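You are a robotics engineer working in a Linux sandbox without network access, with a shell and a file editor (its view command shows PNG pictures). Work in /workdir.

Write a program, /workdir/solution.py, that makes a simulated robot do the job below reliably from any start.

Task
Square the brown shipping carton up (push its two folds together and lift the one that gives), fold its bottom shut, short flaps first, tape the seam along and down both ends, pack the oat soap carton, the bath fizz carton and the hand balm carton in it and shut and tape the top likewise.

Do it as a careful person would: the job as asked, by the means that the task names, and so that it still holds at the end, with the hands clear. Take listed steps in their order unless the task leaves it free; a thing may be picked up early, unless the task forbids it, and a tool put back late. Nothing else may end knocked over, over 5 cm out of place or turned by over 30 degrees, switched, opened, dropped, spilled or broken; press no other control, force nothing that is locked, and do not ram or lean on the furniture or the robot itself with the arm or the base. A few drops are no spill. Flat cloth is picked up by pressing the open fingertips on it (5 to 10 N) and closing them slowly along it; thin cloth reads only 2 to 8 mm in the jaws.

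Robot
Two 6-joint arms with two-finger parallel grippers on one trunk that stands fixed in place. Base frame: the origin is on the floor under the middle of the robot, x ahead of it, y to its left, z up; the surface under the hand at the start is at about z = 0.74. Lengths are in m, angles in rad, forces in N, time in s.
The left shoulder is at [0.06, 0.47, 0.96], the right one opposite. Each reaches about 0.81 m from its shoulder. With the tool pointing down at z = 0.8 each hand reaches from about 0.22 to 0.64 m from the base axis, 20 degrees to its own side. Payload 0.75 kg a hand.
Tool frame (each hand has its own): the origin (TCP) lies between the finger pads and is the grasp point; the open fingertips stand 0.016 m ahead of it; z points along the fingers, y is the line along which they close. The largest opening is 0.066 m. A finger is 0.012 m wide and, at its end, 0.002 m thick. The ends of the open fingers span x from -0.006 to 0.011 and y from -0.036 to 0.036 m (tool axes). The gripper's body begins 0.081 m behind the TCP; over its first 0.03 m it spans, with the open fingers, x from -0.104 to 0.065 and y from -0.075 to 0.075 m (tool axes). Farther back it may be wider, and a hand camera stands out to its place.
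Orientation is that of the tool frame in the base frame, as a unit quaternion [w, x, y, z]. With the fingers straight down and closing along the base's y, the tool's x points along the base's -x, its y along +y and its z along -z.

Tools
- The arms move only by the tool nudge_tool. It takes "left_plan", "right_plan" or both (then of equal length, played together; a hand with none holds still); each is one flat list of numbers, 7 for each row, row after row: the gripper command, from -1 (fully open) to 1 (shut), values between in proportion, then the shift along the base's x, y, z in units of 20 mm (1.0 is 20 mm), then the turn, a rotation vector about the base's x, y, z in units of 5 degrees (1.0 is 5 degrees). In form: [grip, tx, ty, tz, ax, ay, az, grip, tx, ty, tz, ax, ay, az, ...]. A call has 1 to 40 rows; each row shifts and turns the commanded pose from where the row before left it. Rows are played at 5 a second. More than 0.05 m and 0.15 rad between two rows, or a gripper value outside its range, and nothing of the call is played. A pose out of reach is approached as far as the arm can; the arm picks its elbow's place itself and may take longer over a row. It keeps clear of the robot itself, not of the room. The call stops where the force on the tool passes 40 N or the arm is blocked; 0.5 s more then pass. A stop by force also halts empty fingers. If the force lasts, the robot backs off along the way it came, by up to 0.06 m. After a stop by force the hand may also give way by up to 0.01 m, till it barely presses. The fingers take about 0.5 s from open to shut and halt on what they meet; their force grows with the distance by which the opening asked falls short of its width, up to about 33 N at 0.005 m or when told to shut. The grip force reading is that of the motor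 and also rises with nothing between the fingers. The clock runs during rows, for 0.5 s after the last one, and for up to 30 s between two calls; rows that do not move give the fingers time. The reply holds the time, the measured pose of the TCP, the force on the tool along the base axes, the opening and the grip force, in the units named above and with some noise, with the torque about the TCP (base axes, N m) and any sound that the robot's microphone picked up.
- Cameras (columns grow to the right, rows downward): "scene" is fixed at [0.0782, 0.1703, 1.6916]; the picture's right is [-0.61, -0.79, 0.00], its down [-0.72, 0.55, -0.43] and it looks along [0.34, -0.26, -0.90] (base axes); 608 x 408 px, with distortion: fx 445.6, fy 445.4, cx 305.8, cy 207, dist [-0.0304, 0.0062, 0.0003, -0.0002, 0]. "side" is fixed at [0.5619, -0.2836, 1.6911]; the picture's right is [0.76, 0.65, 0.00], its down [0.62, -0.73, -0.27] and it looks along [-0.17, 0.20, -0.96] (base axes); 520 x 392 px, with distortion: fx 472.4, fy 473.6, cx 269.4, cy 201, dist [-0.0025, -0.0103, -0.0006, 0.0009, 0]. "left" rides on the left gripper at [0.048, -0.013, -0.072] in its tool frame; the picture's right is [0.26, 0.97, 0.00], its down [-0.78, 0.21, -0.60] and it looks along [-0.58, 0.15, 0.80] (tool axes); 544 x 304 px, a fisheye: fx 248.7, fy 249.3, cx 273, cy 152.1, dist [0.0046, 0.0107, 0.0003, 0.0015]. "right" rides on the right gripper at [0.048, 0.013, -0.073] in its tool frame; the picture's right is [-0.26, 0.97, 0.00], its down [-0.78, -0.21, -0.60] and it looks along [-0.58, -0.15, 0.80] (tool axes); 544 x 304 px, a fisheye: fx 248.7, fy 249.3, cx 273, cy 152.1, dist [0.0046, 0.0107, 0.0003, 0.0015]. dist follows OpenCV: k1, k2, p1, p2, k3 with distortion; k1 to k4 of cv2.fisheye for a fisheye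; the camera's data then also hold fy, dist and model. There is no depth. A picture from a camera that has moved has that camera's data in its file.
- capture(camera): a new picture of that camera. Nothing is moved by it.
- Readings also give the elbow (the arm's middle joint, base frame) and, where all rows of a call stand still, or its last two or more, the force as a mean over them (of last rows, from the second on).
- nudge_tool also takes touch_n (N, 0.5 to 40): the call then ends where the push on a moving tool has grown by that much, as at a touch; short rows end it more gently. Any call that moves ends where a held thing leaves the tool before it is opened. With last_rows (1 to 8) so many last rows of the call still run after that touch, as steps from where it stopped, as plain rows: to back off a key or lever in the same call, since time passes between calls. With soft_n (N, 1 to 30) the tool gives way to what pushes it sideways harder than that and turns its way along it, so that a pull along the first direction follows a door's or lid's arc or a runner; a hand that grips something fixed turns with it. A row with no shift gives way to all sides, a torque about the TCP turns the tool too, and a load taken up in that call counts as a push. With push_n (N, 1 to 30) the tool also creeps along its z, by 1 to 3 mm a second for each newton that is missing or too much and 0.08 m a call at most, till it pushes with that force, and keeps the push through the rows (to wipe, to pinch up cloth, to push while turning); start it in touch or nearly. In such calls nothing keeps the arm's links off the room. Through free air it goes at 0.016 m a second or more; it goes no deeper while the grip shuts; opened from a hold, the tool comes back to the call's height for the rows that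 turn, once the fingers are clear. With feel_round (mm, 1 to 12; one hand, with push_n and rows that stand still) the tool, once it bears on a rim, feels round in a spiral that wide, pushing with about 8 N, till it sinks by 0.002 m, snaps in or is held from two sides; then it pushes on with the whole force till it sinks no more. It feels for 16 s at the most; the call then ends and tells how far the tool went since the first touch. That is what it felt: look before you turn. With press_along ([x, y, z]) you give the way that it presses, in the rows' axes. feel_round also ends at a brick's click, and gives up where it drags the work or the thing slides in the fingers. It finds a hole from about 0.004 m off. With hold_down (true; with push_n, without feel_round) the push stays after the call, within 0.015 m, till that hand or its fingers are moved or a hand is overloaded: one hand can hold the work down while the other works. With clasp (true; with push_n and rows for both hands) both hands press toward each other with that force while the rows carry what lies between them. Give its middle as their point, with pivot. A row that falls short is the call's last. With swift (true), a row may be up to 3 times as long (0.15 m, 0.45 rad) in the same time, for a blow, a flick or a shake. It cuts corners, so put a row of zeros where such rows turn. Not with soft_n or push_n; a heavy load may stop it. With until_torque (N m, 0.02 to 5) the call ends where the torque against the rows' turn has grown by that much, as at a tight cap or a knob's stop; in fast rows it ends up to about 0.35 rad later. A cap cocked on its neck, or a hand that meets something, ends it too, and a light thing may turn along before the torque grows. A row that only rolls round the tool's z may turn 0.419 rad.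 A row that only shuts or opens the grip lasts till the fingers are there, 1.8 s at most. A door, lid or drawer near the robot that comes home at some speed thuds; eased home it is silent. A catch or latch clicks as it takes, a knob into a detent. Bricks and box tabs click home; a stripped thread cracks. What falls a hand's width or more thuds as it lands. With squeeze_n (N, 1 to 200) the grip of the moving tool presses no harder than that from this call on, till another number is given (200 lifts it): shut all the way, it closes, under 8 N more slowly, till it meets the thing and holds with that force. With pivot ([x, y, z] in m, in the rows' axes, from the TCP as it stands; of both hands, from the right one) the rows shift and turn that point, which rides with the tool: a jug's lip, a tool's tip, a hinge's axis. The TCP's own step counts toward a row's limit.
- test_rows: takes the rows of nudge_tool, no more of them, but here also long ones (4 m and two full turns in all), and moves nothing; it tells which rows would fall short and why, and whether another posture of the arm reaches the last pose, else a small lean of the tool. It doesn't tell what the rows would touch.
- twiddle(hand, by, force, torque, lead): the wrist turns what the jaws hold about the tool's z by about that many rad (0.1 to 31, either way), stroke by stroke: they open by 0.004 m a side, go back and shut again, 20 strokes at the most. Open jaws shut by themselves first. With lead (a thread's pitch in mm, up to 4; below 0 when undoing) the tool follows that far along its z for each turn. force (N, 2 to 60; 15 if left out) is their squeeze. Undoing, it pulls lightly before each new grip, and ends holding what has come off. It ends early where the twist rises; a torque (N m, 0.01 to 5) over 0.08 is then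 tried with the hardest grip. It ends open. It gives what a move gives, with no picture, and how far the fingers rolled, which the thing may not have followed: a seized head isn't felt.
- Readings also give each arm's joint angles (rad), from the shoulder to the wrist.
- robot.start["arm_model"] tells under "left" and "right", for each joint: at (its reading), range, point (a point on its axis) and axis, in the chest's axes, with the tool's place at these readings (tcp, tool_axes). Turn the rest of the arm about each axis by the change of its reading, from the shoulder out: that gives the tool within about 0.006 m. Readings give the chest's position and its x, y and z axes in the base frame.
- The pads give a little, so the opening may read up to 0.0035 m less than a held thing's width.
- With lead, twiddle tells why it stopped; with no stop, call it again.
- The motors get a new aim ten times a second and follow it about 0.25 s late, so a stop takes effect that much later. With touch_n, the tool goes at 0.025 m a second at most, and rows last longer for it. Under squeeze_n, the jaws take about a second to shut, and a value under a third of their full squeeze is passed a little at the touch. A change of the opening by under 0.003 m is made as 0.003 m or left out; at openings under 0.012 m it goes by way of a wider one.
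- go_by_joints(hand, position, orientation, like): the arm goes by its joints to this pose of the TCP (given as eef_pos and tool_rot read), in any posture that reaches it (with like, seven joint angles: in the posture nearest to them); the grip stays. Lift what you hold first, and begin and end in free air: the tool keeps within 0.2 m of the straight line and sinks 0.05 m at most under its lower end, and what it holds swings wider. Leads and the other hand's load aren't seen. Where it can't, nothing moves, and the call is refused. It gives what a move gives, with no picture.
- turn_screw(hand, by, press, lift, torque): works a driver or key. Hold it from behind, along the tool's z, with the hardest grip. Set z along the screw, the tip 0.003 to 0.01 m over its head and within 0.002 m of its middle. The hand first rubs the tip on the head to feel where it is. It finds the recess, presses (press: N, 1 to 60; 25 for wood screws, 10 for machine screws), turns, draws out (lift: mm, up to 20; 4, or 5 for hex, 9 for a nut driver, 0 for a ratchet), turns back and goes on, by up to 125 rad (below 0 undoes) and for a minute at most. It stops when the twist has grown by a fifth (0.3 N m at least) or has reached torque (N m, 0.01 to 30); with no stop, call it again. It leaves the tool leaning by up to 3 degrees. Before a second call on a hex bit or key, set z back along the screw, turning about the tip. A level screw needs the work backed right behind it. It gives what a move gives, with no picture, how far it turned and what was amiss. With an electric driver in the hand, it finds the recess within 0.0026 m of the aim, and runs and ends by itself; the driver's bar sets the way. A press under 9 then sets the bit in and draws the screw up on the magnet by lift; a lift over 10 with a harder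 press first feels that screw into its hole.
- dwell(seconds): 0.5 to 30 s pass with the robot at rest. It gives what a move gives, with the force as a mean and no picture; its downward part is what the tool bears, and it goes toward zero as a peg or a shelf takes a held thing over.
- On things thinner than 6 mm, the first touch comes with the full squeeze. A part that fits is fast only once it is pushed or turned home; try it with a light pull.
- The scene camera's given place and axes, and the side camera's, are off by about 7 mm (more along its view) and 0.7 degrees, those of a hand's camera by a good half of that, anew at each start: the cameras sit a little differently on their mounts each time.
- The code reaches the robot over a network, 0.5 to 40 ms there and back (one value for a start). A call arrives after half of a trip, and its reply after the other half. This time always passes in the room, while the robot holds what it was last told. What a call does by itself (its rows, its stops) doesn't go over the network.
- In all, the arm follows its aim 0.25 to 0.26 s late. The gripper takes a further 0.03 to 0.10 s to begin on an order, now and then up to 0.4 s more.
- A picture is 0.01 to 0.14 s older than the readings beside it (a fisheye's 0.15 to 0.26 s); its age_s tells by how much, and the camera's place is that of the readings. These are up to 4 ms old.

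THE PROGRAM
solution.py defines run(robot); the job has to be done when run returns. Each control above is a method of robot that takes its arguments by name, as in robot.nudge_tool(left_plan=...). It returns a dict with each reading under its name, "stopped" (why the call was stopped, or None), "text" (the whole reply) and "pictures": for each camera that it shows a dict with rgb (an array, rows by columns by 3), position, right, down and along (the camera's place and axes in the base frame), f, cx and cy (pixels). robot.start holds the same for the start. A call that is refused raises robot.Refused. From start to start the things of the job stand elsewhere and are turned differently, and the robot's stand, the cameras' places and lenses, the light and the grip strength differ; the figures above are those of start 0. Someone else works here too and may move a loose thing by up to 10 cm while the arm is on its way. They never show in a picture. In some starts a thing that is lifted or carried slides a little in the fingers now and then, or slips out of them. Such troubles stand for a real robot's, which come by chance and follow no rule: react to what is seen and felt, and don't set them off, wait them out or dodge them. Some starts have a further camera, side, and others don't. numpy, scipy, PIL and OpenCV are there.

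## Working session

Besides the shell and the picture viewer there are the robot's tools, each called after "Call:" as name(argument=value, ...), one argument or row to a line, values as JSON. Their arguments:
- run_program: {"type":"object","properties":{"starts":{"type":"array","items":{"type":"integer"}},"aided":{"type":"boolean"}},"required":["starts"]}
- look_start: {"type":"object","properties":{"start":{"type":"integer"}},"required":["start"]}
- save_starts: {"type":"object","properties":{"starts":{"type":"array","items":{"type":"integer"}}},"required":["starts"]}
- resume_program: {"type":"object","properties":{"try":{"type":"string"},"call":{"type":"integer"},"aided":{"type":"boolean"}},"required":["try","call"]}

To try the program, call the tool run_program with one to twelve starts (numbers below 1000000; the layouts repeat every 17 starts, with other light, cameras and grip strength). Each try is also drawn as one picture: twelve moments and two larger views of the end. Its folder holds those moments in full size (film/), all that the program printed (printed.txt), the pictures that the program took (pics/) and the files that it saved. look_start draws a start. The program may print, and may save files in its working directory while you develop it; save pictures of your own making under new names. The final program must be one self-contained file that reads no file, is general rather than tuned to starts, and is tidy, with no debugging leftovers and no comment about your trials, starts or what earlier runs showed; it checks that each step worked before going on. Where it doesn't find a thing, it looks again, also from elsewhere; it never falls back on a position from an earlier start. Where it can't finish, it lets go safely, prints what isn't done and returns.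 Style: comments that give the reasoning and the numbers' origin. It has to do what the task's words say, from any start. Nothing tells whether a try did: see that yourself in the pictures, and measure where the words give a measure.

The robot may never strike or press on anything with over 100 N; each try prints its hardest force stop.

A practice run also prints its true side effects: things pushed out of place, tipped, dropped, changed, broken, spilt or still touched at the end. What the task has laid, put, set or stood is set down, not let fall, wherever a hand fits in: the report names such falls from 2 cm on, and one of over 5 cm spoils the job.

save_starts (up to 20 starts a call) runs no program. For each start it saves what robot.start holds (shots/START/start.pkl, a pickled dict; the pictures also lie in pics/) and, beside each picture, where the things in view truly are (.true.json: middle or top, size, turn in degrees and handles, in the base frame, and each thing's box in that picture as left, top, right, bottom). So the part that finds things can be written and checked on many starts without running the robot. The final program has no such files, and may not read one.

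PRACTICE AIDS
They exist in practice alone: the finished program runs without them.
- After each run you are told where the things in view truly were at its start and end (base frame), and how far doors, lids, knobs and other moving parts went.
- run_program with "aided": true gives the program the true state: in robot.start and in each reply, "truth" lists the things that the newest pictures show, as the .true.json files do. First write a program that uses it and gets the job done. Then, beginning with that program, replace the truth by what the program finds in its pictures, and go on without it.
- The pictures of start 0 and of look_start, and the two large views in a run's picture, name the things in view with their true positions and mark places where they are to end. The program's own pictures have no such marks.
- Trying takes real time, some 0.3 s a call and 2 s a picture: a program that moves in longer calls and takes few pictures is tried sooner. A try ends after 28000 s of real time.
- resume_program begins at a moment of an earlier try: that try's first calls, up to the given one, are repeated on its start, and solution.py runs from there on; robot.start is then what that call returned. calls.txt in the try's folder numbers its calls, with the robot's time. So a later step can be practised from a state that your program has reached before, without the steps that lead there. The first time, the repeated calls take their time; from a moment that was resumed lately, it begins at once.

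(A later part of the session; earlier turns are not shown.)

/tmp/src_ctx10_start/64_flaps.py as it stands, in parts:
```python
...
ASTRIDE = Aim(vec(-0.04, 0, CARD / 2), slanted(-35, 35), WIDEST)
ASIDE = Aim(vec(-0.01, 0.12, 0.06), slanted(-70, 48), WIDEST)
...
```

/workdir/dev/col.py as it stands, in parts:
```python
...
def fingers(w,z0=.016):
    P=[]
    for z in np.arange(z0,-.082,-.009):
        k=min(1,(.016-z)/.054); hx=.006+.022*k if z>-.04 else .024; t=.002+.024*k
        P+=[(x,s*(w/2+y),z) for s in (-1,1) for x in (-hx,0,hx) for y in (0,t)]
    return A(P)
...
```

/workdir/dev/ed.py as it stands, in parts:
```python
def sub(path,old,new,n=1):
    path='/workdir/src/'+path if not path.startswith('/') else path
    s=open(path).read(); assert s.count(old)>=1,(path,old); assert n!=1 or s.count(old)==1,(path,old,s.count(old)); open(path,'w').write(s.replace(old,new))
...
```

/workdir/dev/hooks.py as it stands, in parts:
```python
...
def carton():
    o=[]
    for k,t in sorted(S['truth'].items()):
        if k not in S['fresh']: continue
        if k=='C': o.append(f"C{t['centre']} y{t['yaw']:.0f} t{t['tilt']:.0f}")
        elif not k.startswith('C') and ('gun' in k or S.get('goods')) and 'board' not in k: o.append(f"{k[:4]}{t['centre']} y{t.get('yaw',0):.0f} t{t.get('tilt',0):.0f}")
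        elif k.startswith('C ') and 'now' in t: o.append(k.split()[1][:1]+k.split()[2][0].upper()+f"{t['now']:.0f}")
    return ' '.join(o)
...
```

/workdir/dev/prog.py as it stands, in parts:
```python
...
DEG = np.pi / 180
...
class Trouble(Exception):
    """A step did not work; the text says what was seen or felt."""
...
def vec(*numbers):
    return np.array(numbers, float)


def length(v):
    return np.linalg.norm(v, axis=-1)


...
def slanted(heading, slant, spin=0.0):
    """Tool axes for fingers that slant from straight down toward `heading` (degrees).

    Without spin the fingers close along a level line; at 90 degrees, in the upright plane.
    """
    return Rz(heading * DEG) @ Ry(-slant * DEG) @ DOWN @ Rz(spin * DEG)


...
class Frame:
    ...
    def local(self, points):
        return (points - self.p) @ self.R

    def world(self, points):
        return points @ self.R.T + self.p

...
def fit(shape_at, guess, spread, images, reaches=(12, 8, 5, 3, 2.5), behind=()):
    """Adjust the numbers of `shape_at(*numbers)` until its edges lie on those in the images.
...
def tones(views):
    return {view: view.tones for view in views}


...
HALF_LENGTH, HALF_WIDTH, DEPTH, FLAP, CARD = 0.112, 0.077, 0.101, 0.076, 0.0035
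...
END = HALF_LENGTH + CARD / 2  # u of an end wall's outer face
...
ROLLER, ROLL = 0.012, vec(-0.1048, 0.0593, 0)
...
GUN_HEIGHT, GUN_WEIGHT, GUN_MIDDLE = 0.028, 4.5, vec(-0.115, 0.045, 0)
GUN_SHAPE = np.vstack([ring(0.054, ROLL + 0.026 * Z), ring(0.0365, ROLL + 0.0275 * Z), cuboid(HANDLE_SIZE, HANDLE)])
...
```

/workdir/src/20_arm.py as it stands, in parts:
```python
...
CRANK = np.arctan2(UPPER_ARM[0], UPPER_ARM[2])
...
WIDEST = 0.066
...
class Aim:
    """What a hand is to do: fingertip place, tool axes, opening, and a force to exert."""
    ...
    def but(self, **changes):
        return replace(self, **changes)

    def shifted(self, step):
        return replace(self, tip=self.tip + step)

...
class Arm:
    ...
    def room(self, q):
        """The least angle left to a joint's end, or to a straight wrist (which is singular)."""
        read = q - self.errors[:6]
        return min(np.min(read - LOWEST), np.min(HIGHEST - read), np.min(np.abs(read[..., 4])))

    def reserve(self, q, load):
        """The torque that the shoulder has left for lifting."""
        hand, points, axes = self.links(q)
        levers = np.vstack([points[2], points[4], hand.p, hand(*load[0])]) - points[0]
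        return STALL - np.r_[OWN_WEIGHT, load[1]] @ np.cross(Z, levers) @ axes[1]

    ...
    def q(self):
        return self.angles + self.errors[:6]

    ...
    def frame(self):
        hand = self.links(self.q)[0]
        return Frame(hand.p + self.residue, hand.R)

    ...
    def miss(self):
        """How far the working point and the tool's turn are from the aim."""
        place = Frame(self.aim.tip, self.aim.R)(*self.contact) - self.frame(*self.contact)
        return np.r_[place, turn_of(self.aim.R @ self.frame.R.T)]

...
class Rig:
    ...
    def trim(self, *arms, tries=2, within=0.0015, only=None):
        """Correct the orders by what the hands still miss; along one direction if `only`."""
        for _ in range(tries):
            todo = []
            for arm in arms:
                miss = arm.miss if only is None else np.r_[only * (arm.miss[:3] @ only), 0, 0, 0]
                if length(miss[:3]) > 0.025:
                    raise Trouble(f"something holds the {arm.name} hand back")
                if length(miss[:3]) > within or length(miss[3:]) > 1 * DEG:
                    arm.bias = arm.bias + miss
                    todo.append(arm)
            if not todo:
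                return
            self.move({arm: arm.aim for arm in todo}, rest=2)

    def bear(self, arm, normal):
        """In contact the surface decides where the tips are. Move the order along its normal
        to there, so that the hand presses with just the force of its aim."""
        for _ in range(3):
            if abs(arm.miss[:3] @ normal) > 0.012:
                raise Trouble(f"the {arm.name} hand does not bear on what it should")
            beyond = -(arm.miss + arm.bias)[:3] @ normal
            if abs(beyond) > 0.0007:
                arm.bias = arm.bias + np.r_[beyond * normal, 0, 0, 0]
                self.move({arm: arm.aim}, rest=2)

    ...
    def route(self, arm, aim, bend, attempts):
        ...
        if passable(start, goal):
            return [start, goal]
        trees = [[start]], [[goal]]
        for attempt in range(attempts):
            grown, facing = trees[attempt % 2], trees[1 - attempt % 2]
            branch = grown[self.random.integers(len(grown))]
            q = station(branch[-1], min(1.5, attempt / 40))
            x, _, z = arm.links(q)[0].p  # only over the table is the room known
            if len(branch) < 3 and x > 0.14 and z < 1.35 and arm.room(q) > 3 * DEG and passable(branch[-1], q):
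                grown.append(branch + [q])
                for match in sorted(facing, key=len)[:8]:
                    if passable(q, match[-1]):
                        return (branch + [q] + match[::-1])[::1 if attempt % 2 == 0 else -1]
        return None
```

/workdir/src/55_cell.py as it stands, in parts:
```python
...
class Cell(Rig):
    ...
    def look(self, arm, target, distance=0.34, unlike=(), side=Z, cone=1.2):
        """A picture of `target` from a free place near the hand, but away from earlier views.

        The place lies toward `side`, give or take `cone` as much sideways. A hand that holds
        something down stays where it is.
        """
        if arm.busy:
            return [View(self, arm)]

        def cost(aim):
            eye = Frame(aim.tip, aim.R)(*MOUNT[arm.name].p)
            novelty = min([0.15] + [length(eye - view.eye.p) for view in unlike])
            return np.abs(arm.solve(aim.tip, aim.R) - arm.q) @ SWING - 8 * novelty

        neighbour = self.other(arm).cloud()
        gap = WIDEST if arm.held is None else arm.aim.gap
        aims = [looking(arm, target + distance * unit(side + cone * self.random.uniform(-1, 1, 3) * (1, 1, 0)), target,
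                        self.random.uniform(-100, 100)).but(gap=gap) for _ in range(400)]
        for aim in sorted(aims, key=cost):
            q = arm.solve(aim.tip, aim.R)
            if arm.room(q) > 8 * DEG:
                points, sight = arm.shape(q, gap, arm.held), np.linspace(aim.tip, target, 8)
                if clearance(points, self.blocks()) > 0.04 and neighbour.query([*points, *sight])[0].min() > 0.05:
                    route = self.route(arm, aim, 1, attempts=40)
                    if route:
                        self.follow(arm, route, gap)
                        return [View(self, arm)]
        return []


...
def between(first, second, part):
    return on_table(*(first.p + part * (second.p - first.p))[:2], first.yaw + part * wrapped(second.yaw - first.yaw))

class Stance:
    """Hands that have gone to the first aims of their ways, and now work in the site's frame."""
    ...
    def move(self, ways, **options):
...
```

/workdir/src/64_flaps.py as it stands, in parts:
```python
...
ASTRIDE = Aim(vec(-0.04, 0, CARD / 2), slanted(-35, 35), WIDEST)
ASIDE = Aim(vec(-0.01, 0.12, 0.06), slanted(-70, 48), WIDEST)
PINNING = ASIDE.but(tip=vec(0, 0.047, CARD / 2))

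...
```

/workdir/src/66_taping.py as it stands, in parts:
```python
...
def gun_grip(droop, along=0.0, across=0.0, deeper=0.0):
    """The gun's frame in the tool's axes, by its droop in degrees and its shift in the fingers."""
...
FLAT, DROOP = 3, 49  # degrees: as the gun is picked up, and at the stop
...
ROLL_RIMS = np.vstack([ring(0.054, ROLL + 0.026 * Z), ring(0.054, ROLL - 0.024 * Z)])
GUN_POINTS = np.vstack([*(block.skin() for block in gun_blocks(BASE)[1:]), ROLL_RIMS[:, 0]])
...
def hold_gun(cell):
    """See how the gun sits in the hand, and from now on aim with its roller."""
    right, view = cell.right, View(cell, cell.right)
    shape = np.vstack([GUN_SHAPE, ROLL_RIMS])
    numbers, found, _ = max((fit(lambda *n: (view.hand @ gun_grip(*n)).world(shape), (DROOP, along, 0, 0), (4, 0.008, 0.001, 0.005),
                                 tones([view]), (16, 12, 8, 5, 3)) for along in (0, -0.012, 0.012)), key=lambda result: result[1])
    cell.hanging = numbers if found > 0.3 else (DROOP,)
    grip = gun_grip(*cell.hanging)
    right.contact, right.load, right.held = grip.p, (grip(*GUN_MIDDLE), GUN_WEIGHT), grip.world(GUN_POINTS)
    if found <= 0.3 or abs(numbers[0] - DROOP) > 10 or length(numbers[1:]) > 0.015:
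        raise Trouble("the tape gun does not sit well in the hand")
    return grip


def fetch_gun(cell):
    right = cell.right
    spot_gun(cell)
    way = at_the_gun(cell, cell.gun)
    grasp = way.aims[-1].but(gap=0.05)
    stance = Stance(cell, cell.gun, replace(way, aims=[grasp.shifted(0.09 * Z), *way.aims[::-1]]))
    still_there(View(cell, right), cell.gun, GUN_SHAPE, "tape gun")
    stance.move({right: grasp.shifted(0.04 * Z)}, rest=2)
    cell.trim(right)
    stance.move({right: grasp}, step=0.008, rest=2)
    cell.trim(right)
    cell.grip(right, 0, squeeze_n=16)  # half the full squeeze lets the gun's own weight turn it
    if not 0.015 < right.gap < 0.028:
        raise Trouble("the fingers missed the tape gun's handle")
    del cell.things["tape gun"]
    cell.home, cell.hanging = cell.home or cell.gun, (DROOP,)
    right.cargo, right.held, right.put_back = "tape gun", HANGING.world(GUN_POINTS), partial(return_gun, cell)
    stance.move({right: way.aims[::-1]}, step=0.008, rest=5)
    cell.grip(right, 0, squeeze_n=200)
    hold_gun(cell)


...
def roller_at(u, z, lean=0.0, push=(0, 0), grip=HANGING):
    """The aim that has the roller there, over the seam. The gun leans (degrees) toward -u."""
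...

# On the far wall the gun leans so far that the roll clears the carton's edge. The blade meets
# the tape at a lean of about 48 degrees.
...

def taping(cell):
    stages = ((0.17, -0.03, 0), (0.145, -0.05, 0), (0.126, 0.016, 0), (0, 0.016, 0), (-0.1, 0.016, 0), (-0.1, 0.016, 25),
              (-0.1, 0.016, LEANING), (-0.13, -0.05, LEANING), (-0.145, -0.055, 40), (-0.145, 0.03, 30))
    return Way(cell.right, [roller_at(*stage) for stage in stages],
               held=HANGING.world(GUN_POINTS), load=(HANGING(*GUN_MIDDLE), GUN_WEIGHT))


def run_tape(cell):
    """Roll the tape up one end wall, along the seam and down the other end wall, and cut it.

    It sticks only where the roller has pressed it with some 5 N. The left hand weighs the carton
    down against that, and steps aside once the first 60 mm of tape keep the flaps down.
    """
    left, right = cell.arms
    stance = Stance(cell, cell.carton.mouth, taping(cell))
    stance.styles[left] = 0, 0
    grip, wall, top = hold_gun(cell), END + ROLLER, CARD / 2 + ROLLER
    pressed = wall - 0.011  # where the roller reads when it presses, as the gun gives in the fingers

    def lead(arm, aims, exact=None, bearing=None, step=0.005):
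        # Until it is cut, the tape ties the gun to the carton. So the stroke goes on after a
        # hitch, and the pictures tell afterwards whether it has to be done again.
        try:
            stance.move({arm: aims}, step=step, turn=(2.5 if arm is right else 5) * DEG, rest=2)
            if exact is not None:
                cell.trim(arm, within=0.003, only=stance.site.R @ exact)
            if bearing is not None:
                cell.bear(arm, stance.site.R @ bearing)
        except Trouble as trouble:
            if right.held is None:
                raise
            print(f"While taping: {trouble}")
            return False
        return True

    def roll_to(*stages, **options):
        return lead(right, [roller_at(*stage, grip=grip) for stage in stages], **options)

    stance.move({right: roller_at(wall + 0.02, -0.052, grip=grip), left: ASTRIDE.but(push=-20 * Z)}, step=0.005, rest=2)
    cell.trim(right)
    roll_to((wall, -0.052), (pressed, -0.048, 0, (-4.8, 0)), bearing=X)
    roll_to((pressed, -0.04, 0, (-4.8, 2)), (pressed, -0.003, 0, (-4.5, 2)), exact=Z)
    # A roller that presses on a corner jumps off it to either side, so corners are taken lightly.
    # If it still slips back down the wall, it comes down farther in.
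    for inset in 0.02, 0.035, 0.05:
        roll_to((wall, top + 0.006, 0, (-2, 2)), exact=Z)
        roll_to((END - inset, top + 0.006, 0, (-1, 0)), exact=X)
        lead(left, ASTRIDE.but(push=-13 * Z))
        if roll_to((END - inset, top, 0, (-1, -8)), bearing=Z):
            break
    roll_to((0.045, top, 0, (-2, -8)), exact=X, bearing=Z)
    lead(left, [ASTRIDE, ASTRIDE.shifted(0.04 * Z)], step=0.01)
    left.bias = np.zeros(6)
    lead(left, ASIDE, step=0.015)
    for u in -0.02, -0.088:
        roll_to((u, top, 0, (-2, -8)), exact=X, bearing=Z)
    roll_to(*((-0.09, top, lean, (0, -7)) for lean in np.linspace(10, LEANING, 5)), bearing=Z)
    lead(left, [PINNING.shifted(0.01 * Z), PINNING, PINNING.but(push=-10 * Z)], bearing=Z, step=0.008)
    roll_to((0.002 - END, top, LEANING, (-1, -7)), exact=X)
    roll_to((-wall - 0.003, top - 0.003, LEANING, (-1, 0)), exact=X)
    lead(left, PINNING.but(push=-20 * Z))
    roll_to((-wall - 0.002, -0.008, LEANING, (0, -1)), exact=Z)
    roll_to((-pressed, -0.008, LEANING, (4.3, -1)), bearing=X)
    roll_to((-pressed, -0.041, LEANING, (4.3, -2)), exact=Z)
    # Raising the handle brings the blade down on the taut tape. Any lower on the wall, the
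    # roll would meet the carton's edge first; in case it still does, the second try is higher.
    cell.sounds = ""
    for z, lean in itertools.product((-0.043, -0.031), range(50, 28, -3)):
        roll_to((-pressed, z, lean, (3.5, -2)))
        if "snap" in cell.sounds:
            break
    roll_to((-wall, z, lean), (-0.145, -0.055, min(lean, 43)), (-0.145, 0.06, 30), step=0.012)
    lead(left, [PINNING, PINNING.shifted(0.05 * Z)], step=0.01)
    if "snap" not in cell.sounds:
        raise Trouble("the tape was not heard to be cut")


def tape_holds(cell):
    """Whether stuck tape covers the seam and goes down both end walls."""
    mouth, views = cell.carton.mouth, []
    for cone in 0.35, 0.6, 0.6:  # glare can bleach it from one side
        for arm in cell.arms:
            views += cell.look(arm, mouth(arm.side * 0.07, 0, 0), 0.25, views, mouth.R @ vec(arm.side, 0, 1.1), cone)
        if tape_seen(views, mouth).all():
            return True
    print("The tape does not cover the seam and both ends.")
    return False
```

```bash
cd /workdir/dev && cat > a.py <<'E'
from ed import *
# --- arm
sub('20_arm.py','''    def reserve(self, q, load):''','''    def comfortable(self, q):
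        """Whether a posture is fit to be chosen freely. A nearly straight elbow can snap through."""
        return self.room(q) > 5 * DEG and q[2] > CRANK + 35 * DEG

    def reserve(self, q, load):''')
sub('20_arm.py','z < 1.35 and arm.room(q) > 3 * DEG and','z < 1.35 and arm.comfortable(q) and')
sub('55_cell.py','if arm.room(q) > 8 * DEG:','if arm.comfortable(q):')
sub('20_arm.py','def bear(self, arm, normal):','def bear(self, arm, normal, tries=3):')
sub('20_arm.py','''        for _ in range(3):
            if abs(arm.miss[:3] @ normal) > 0.012:''','''        for _ in range(tries):
            if abs(arm.miss[:3] @ normal) > 0.012:''')
# --- flaps
sub('64_flaps.py','''ASIDE = Aim(vec(-0.01, 0.12, 0.06), slanted(-70, 48), WIDEST)
PINNING = ASIDE.but(tip=vec(0, 0.047, CARD / 2))''','''ASIDE = Aim(vec(-0.01, 0.12, 0.06), slanted(-70, 48), 0.05)
PINNING = ASIDE.but(tip=vec(0.005, 0.051, CARD / 2))''')
# --- taping
between('66_taping.py','    shape = np.vstack([GUN_SHAPE, ROLL_RIMS])','def fetch_gun','''    shape, images = np.vstack([GUN_SHAPE, ROLL_RIMS]), tones([view])
    # First as it usually settles; then as if it had slid along the pads or partly out of them.
    guesses = [(48 + 450 * out, along, 0.002, 0.002 - out) for out in (0, 0.007, 0.013) for along in (0.003, -0.006, 0.012)]
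    numbers, found, _ = max((fit(lambda *n: (view.hand @ gun_grip(*n)).world(shape), guess, (2, 0.005, 0.001, 0.004), images, (12, 8, 5, 3))
                             for guess in guesses), key=lambda result: result[1])
    cell.hanging = numbers if found > 0.33 else guesses[0]
    grip = gun_grip(*cell.hanging)
    right.contact, right.load, right.held = grip.p, (grip(*GUN_MIDDLE), GUN_WEIGHT), grip.world(GUN_POINTS)
    if found <= 0.33 or abs(numbers[0] - DROOP) > 10 or length(numbers[1:]) > 0.018:
        raise Trouble("the tape gun does not sit well in the hand")
    return grip


''')
between('66_taping.py',"# On the far wall the gun leans",'def taping','''# On the far wall the gun leans so far that the roll clears the carton's edge, and the blade
# the tape. They meet at a lean of about 48 degrees, or 54 if the gun gives in the fingers.
LEANING = 60


''')
between('66_taping.py','def run_tape','def tape_holds','''def run_tape(cell):
    """Roll the tape up one end wall, along the seam and down the other end wall, and cut it.

    It sticks only where the roller has pressed it with some 5 N; more than that from the side
    pries the jaws open. The left hand weighs the carton down against this force.
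    """
    left, right = cell.arms
    stance = Stance(cell, cell.carton.mouth, taping(cell))
    stance.styles[left] = 0, 0
    grip, wall, top = hold_gun(cell), END + ROLLER, CARD / 2 + ROLLER
    pressed = wall - 0.011  # where the roller reads when it presses, as the gun gives in the fingers

    def lead(arm, aims, onward=(), bearing=None, step=0.005):
        # A lag is made up for in the `onward` directions alone: tape does not wind back, and a
        # slack loop gets under the blade. Until it is cut, the tape ties the gun to the carton.
        # So the stroke goes on after a hitch, and the pictures tell afterwards how it came out.
        try:
            stance.move({arm: aims}, step=step, turn=(2.5 if arm is right else 5) * DEG, rest=2)
            for direction in onward:
                if arm.miss[:3] @ stance.site.R @ direction > 0.003:
                    cell.trim(arm, tries=1, only=stance.site.R @ direction)
            if bearing is not None:
                cell.bear(arm, stance.site.R @ bearing, tries=2 if bearing is Z else 1)
        except Trouble as trouble:
            if right.held is None:
                raise
            print(f"While taping: {trouble}")
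            return False
        return True

    def roll_to(*stages, **options):
        return lead(right, [roller_at(*stage, grip=grip) for stage in stages], **options)

    stance.move({right: roller_at(wall + 0.02, -0.052, grip=grip), left: ASTRIDE.but(push=-20 * Z)}, step=0.005, rest=2)
    cell.trim(right)
    cell.sounds = ""
    roll_to((wall, -0.052), (pressed, -0.048, 0, (-4.8, 0)), bearing=X)
    roll_to((pressed, -0.04, 0, (-4.8, 2)), (pressed, -0.003, 0, (-4.5, 2)), onward=[Z])
    # A roller that presses on a corner jumps off it to either side, so corners are taken lightly.
    # If it still slips back down the wall, it comes down farther in.
    for inset in 0.02, 0.035, 0.05:
        roll_to((wall, top + 0.004, 0, (-2, 2)), onward=[Z])
        roll_to((END - inset, top + 0.004, 0, (-1, 0)), onward=[-X, X])
        lead(left, ASTRIDE.but(push=-13 * Z))
        if roll_to((END - inset, top, 0, (-1, -8)), bearing=Z):
            break
    roll_to((0.045, top, 0, (-2, -8)), onward=[-X], bearing=Z)
    if "rip" not in cell.sounds:
        raise Trouble("the tape was not heard to unwind")

    # These 60 mm of tape keep the flaps down, so the left hand can let the gun pass. It has to be
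    # back before the roller nears the far end, where the tape's pull would tip the carton.
    lead(left, [ASTRIDE, ASTRIDE.shifted(0.04 * Z)], step=0.01)
    left.bias = np.zeros(6)
    lead(left, ASIDE, step=0.015)
    roll_to((-0.047, top, 0, (-2, -8)), onward=[-X], bearing=Z)
    lead(left, [PINNING.shifted(0.01 * Z), PINNING, PINNING.but(push=-12 * Z)], bearing=Z, step=0.008)
    roll_to((-0.086, top, 0, (-2, -8)), *((-0.088, top, lean, (0, -7)) for lean in np.linspace(10, LEANING, 6)), bearing=Z)
    roll_to((0.009 - END, top, LEANING, (-1, -7)), onward=[-X])
    z = np.clip(stance.site.local(right.frame(*grip.p))[2], -0.02, top - 0.003)  # lower if it has jumped off
    roll_to((-wall - 0.002, z, LEANING, (-1, 0)), onward=[-X])
    lead(left, PINNING.but(push=-20 * Z))
    z = min(z, -0.008)
    roll_to((-wall - 0.002, z, LEANING, (0, -1)), onward=[-Z])
    roll_to((-pressed, z, LEANING, (4.3, -1)), bearing=X, step=0.002)
    roll_to((-pressed, -0.041, LEANING, (4.3, -2)), onward=[-Z])

    # Raising the handle brings the blade down on the taut tape. Any lower on the wall, the
    # roll would meet the carton's edge first; in case it still does, the second try is higher.
    for z, lean in itertools.product((-0.043, -0.031), range(53, 28, -3)):
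        if "snap" in cell.sounds:
            break
        roll_to((-pressed, z, lean, (3.5, -2)))
    roll_to((-wall, z, lean), (-0.145, -0.055, min(lean, 43)), (-0.145, 0.06, 30), step=0.012)
    lead(left, [PINNING, PINNING.shifted(0.05 * Z)], step=0.01)
    if "snap" not in cell.sounds:
        raise Trouble("the tape was not heard to be cut")


''')
E
python3 a.py; cd .. && ./build.py && cd dev && (python3 sites.py 0 1 2 3 4 5 6 7 8 > /tmp/s1.txt 2>&1 & python3 sites.py 9 10 11 12 13 14 15 16 > /tmp/s2.txt 2>&1; wait); cat /tmp/s1.txt /tmp/s2.txt | sed 's/sq.*roll/roll/' | cut -c1-250
```

```text
0: roll(361 -92 -85) 1.00   close>(343 -129 -32) 1.00   turn>(342 -139 -87) 1.00   pack>(343 -149 -86) 1.00   close>(390 -138 -35) 0.94   11s
1: roll>(414 -144 -63) 1.00   close>(364 -145 -36) 1.00   turn>(366 -145 -82) 1.00   pack>(366 -167 -81) 1.00   close>(392 -136 -35) 0.93   9s
2: roll>(380 -217 -71) 1.00   close>(344 -167 -35) 1.00   turn>(406 -254 -75) 0.63   pack>(300 -298 -98) 0.86   close>(378 -166 -35) 0.63   27s
3: roll>(397 -159 -107) 1.00   close>(359 -153 -36) 1.00   turn>(360 -153 -83) 1.00   pack(360 -153 -83) 1.00   close>(390 -138 -35) 0.94   6s
4: roll>(417 -165 -83) 1.00   close>(364 -150 -35) 1.00   turn>(412 -202 -71) 1.00   pack>(411 -210 -67) 1.00   close>(390 -137 -36) 0.92   11s
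5: roll(397 -222 -85) 1.00   close>(344 -167 -36) 1.00   turn>(354 -203 -84) 1.00   pack>(329 -267 -90) 1.00   close>(390 -138 -35) 0.94   9s
6: roll(359 -246 -78) 1.00   close>(339 -169 -36) 1.00   turn>(388 -270 -76) 1.00   pack>(324 -283 -91) 1.00   close>(391 -146 -34) 0.88   10s
7: roll(383 -196 -102) 1.00   close>(344 -167 -36) 1.00   turn>(334 -212 -88) 1.00   pack>(337 -223 -89) 1.00   close>(390 -138 -35) 0.94   8s
8: roll>(398 -76 -89) 1.00   close>(354 -135 -34) 1.00   turn>(355 -133 -84) 1.00   pack(355 -133 -84) 0.85   close>(391 -141 -35) 0.95   7s
9: roll>(408 -159 -103) 1.00   close>(364 -150 -35) 1.00   turn>(461 -182 -88) 0.92   pack>(403 -252 -84) 1.00   close>(390 -137 -36) 0.92   13s
10: roll(430 -151 -95) 1.00   close>(361 -149 -36) 1.00   turn>(364 -147 -82) 1.00   pack(364 -147 -82) 1.00   close>(391 -141 -35) 0.95   7s
11: roll>(361 -228 -103) 1.00   close>(339 -169 -36) 1.00   turn>(331 -272 -91) 1.00   pack>(328 -284 -91) 1.00   close>(392 -139 -35) 0.98   36s
12: roll(365 -232 -101) 1.00   close>(343 -169 -34) 1.00   turn>(353 -228 -84) 1.00   pack>(354 -243 -84) 1.00   close>(390 -138 -35) 0.94   8s
13: roll>(419 -163 -103) 1.00   close>(364 -150 -35) 1.00   turn>(355 -221 -90) 1.00   pack>(356 -230 -90) 1.00   close>(388 -139 -36) 0.91   12s
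14: roll>(339 -183 -88) 1.00   close>(339 -171 -34) 1.00   turn>(330 -256 -89) 1.00   pack>(333 -275 -90) 1.00   close>(391 -142 -35) 0.96   13s
15: roll(348 -132 -95) 0.56   close>(339 -138 -33) 1.00   turn>(362 -186 -82) 1.00   pack(362 -186 -82) 0.62   close>(361 -160 -41) 0.36 r2.2q6:0.4 r0.7-platf:0.4 l1.7q2:0.4  35s
16: roll(354 -202 -96) 0.86   close>(341 -167 -36) 1.00   turn>(347 -225 -85) 1.00   pack>(348 -235 -86) 1.00   close>(382 -137 -37) 0.74   7s
```

```bash
cd /workdir/dev && cat > a.py <<'E'
from ed import *
sub('66_taping.py','''    for z, lean in itertools.product((-0.043, -0.031), range(53, 28, -3)):
        if "snap" in cell.sounds:
            break
        roll_to((-pressed, z, lean, (3.5, -2)))
''','''    cell.sounds = ""
    for z, lean in itertools.product((-0.043, -0.031), range(53, 28, -3)):
        roll_to((-pressed, z, lean, (3.5, -2)))
        if "snap" in cell.sounds:
            break
''')
E
python3 a.py; cd ..; ./build.py; cat src/60_moving.py src/68_packing.py
```

```text
# ======================================================================================
# Moving the carton. The two arms share only a small part of the table, so each step first
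# has the carton brought to a site that suits it.
#
# A fingertip has a good hold on card when it points within 16 degrees of square at it, or
# when it is tipped so far that the finger's back touches. In between it slides.
# ======================================================================================

SWIVELS, EITHER_WAY = (0, -12, 12, -24, 24), (0, 180)


def floppy(cell):
    """Until its bottom is taped, the table's friction would shear or trip the squared carton."""
    return cell.carton.posture != "flat" and not cell.sealed


def sliding(cell, goal, arm, touch, push, swivels=SWIVELS):
    """A hand's way while the carton slides to `goal`, in the frame of its present site:
    above, near, touching, pushing, going along in stages, and all that in reverse."""
    start = cell.carton.frame
    stages = [start.inverse() @ between(start, goal, part) for part in np.linspace(0, 1, 5)]
    coming = [touch.shifted(0.08 * Z - 0.04 * unit(push)), touch.shifted(-0.015 * unit(push)), touch, touch.but(push=push)]
    along = [coming[-1].shifted(0.008 * floppy(cell) * Z).within(stage) for stage in stages]
    return Way(arm, coming + along + [aim.within(stages[-1]) for aim in coming[::-1]], swivels, EITHER_WAY)


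def dragging(cell, goal):
    """The flat carton under the right fingertips. They cannot turn it; they only twist on it."""
    touch = Aim(vec((RIGHT_FOLD - END) / 2, 0, 0.012), slanted(90, 0), WIDEST)
    return [sliding(cell, goal, cell.right, touch, -7 * Z, (0, -45, 45, 90))]


def clasping(cell, goal):
    """The carton's ends between the backs of the fingers: below where the tape comes, but so
    high that the hands' rails pass over the flaps."""
    carton = cell.carton
    height = max(0.085, carton.shape()[..., 2].max() - 0.1)
    lean = height * np.tan(carton.skew) * carton.lies
    spots = (vec(lean - END, 0, height), 35), (vec(lean + END, 0, height), 35)
    if carton.posture == "flat":
        # Halfway up the folds, for a fingertip that is pushed along the table digs in; and the
        # right one off the middle, where the platform leaves its hand room.
        spots = (vec(-END, 0, 0.005), 32), (vec(RIGHT_FOLD, 0.04, 0.008), 25)
    squeeze = 6 * unit(spots[0][0] - spots[1][0])
    return [sliding(cell, goal, arm, Aim(tip, slanted(90 + 90 * arm.side, slant, 90 * arm.side)), arm.side * squeeze)
            for arm, (tip, slant) in zip(cell.arms, spots)]


def carry(cell, stance, ways, lifts):
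    """Follow the ways of a clasp or a drag. Going up, the arms lag by as much as 15 mm, and
    unequally. So at each of the aims numbered in `lifts`, their heights are put right."""
    def follow(first, last, **options):
        stance.move({way.arm: way.aims[first:last] for way in ways}, **options)

    follow(1, 2, rest=2)
    cell.trim(*stance.styles)
    follow(2, 4, step=0.005)
    biases = {arm: arm.bias for arm in stance.styles}
    for first, last in zip([3, *lifts], [*lifts, -5]):
        follow(first + 1, last + 1, step=0.008, turn=4 * DEG, rest=2)
        if last > 0:
            cell.trim(*stance.styles, only=Z, within=0.003)
    for arm, bias in biases.items():
        arm.bias = bias
    follow(-4, -3, step=0.006, rest=2)
    follow(-3, None, step=0.012, rest=0)


def shift(cell, goal, means):
    """Slide the carton over the table to `goal`, and look where it has got to."""
    stance = stand_by(cell, *means(cell, goal))
    carry(cell, stance, means(cell, goal), [4] * floppy(cell))
    cell.note_carton(cell.carton.but(frame=goal))
    locate(cell, cell.carton)


def search_site(cell, needs, means):
    """A site with good ease that is not needlessly far, and its ease: by trying at random,
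    first round the usual site and then ever closer round the best one."""
    here, best = cell.carton.frame, (-np.inf, None, None)
    outline = here.local(cell.carton.outline())
    for k, scale in enumerate([*[1.2] * 100, *np.geomspace(1, 0.1, 250)]):
        near = needs.usual if k < 100 else best[1]
        x, y, yaw = (*near.p[:2], near.yaw) + scale * cell.random.normal(size=3) * (0.03, 0.05, 12 * DEG)
        site = on_table(x, y, here.yaw if means is dragging else yaw)
        floor = best[0] + apart(here, site)
        ease = cell.ease(needs, site, floor) if floor < 1 else floor
        if ease > floor:
            # The way there needs only half as much ease as the work.
            passed = [here.local(between(here, site, part).world(outline)) for part in (0.5, 0.75)]
            ease = min(ease, 2 * cell.ease(Needs(means(cell, site), np.vstack(passed)), here, floor / 2))
        if ease > floor:
            best = ease - apart(here, site), site, ease
    return best[1:]


def choose_site(cell, needs, means):
    """The search can get stuck in a poor place; then it starts over."""
    results = [search_site(cell, needs, means)]
    while len(results) < 5 and results[-1][1] < 0.6:
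        results.append(search_site(cell, needs, means))
    return max(results, key=lambda result: result[1])


def bring(cell, needs, means=clasping, least=0.15):
    """Try to have the carton stand where `needs` are met with at least that ease."""
    for _ in range(5):
        now = cell.ease(needs, cell.carton.frame)
        site, best = choose_site(cell, needs, means) if now < 0.55 else (None, 0)
        if now > max(least, 0.6 * best) or best < least:
            break
        shift(cell, site, means)
    return cell.ease(needs, cell.carton.frame) > least
# ======================================================================================
# Packing. Only the left hand reaches the goods and only the right one the carton's inside,
# so each pack is handed on by way of a spot on the table.
# ======================================================================================

STAGING = Frame(vec(-0.21, -0.03, 0), Rz(90 * DEG))  # in the carton's frame
GENTLY = 9  # newtons: a hard grip would dent the packs

# The hand (187 x 150 mm) is wider than the carton. Its rail goes in along u, and it slants so
# that the bracket stays above the far flap. That leaves room for two packs side by side, with
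# the third on top, all clear of the circles that the short flaps will sweep.
# For each pack: the fingertips' last place in the carton's frame, the hand's slant, and how
# far down the fingers hold the pack.
BERTHS = {"oat soap carton": (vec(-0.031, 0.038, 0.039), 25, 0.013),
          "bath fizz carton": (vec(0.029, 0.038, 0.039), 25, 0.017),
          "hand balm carton": (vec(0.0, 0.016, 0.066), 10, 0.018)}


def at_the_good(arm, name, half, slant, depth=0.02, along=0.0):
    """The way down to a pack, in a frame at its middle. The first aim gives a good view of it."""
    grip = Aim(vec(along, 0, half[2] - depth), slanted(0, slant), min(WIDEST, 2 * half[1] + 0.016))
    return Way(arm, [grip.shifted(grip.R @ vec(0.02, 0, -0.1)), grip.shifted((depth + 0.015) * Z), grip], touches=(name,))


def at_the_berth(cell, name, half):
    """The right hand's ways to the pack and into the carton.

    It grips the pack so far off its middle that this ends 6 mm short of the far wall. On the
    way down, first the pack keeps off the far flap's edge, then the rail off the short flap's,
    and then the pack off its neighbour.
    """
    (u, v, z), slant, depth = BERTHS[name]
    middle = min(v, HALF_WIDTH - CARD / 2 - 0.006 - half[0])
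    shy, aside = min(middle, 0.012), 0.005 * np.sign(u)
    tips = ((u - aside, v - shy, 0.24), (u - aside, v - shy, 0.18), (u - aside, v, 0.15), (u - aside, v, 0.088),
            (u + aside, v, 0.075), (u + aside, v, z), (u, v, z))
    return (at_the_good(cell.right, name, half, slant, depth, v - middle),
            Way(cell.right, [Aim(vec(*tip), slanted(90, slant)) for tip in tips]))


def packing_needs(cell):
    ways = []
    for name, (_, size) in GOODS.items():
        staged = Frame(STAGING(0, 0, size[2] / 2), STAGING.R)
        fetching, stowing = at_the_berth(cell, name, size / 2)
        ways += [stowing] + [replace(way, aims=[aim.within(staged) for aim in way.aims], touches=("carton", *GOODS))
                             for way in (fetching, replace(at_the_good(cell.left, name, size / 2, 15), swivels=EITHER_WAY))]
    spot = Block(vec(-0.075, -0.035, 0), vec(0.075, 0.035, 0.01), STAGING)
    return Needs(ways, np.vstack([cell.carton.frame.local(cell.carton.outline()), spot.skin()]), on_table(0.37, -0.26, -90 * DEG))


def spot_good(cell, name):
    """Find a pack on the table, near where it was last: with the nearer hand, then with both."""
    near, views = cell.things[name][0].frame.p, []
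    arms = sorted(cell.arms, key=lambda arm: length(arm.shoulder - near))
    floor = TABLE + BOARD[2] * (cell.things["board"][0].distance(near) < 0.03)
    for reach, lookers in (0.06, arms[:1] * 2), (0.15, arms), (0.25, arms), (0.4, arms):
        for arm in lookers:
            views += cell.look(arm, near, 0.2 + reach / 2, views)
        good = find_good(views, name, near, reach, floor, cell.carton.frame.world(cell.carton.shape()))
        if good:
            cell.things[name] = [good]
            return good
    raise Trouble(f"cannot find the {name}")


def either_end(cell, way, frame):
    """A pack is the same from both ends: the ease of the better one, and the frame turned to it."""
    return max(((min(1, cell.judge(way, site)[0]), site) for site in (frame, Frame(frame.p, frame.R @ Rz(np.pi)))),
               key=lambda choice: choice[0])


def pick_up(cell, name, way, site):
    """Grip a pack and lift it. Returns its frame in the tool's axes."""
    arm, half = way.arm, cell.things[name][0].half
    stance = Stance(cell, site, way)
    stance.site = still_there(View(cell, arm), site, cuboid(2 * half), name)
    for aim, step in zip(way.aims[1:], (0.02, 0.008)):
        stance.move({arm: aim}, step=step, rest=2)
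        cell.trim(arm)
    cell.grip(arm, 0, squeeze_n=GENTLY)
    if abs(arm.gap - 2 * half[1]) > 0.006:
        raise Trouble(f"the fingers missed the {name}")
    grip = arm.frame.inverse() @ stance.site
    del cell.things[name]
    arm.cargo, arm.held, arm.put_back = name, Block(-half, half, grip).skin(), partial(set_down, cell, way, stance.site, half, grip)
    cell.move({arm: arm.aim.shifted(0.07 * Z)}, step=0.012)
    return grip


def let_go(cell, arm, half, grip):
    """Open the fingers just enough, and note where that leaves the pack."""
    cell.things[arm.cargo] = [Block(-half, half, arm.frame @ grip)]
    arm.forget_held()
    cell.grip(arm, min(WIDEST, 2 * half[1] + 0.012))


def set_down(cell, way, site, half, grip):
    arm, (_, near, down) = way.arm, (aim.but(gap=0) for aim in way.aims)
    stance = Stance(cell, site, replace(way, aims=[down.shifted(0.07 * Z), near, down]))
    for aim, step in (near, 0.012), (down.shifted(0.001 * Z), 0.006):
        stance.move({arm: aim}, step=step, rest=2)
        cell.trim(arm)
    let_go(cell, arm, half, grip)
    cell.move({arm: arm.aim.shifted(0.08 * Z)}, rest=0)


def stage(cell, name):
    """The left hand takes a pack to the staging spot, with the least slant that reaches both."""
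    good = cell.things[name][0]
    spot = cell.carton.frame @ Frame(STAGING(0, 0, good.half[2]), STAGING.R)
    choices = []
    for slant in 0, 15, 25, 35:
        way = at_the_good(cell.left, name, good.half, slant)
        (first, source), (second, goal) = either_end(cell, way, good.frame), either_end(cell, way, spot)
        choices.append((min(first, second) - slant / 200, way, source, goal))
    _, way, source, goal = max(choices, key=lambda choice: choice[0])
    set_down(cell, way, goal, good.half, pick_up(cell, name, way, source))


def stow(cell, name, fetching, stowing, site):
    """The right hand takes a pack into the carton."""
    right, half = cell.right, cell.things[name][0].half
    grip = pick_up(cell, name, fetching, site)
    stance = stand_by(cell, stowing)
    cell.trim(right)
    stance.move({right: stowing.aims[1:5]}, step=0.01, rest=2)
    cell.trim(right, only=stance.site.R @ X)
    stance.move({right: stowing.aims[5:]}, step=0.005, rest=2)
    let_go(cell, right, half, grip)
    stance.move({right: [stowing.aims[k].but(gap=right.aim.gap) for k in (3, 0)]}, step=0.012, rest=0)
    locate(cell, cell.carton)


def lies_inside(cell, name):
    """Whether the pack's colour shows on the carton's floor, seen from straight above."""
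    carton = cell.carton
    views = cell.look(cell.right, carton.frame(0, 0, 0.05), 0.3, cone=0.15)
    found = patches(painted(views, GOODS[name][0]), carton.frame.p, 0.12, TABLE + 0.05)
    return any((np.abs(carton.frame.local(patch.mean(0))[:2]) < (HALF_LENGTH, HALF_WIDTH)).all() for patch in found)


def pack(cell, name):
    """Take a pack one leg further: to the staging spot, into the carton, or off the list."""
    if cell.carton.blocks()[0].distance(cell.things[name][0].frame.p) < 0.05 and lies_inside(cell, name):
        del cell.things[name]
        return cell.packed.append(name)
    good = spot_good(cell, name)
    fetching, stowing = at_the_berth(cell, name, good.half)
    ease, site = either_end(cell, fetching, good.frame)
    if min(ease, cell.judge(stowing, cell.carton.frame)[0]) < 0.15:
        bring(cell, packing_needs(cell))
    if ease < 0.15:
        stage(cell, name)
    else:
        stow(cell, name, fetching, stowing, site)
```

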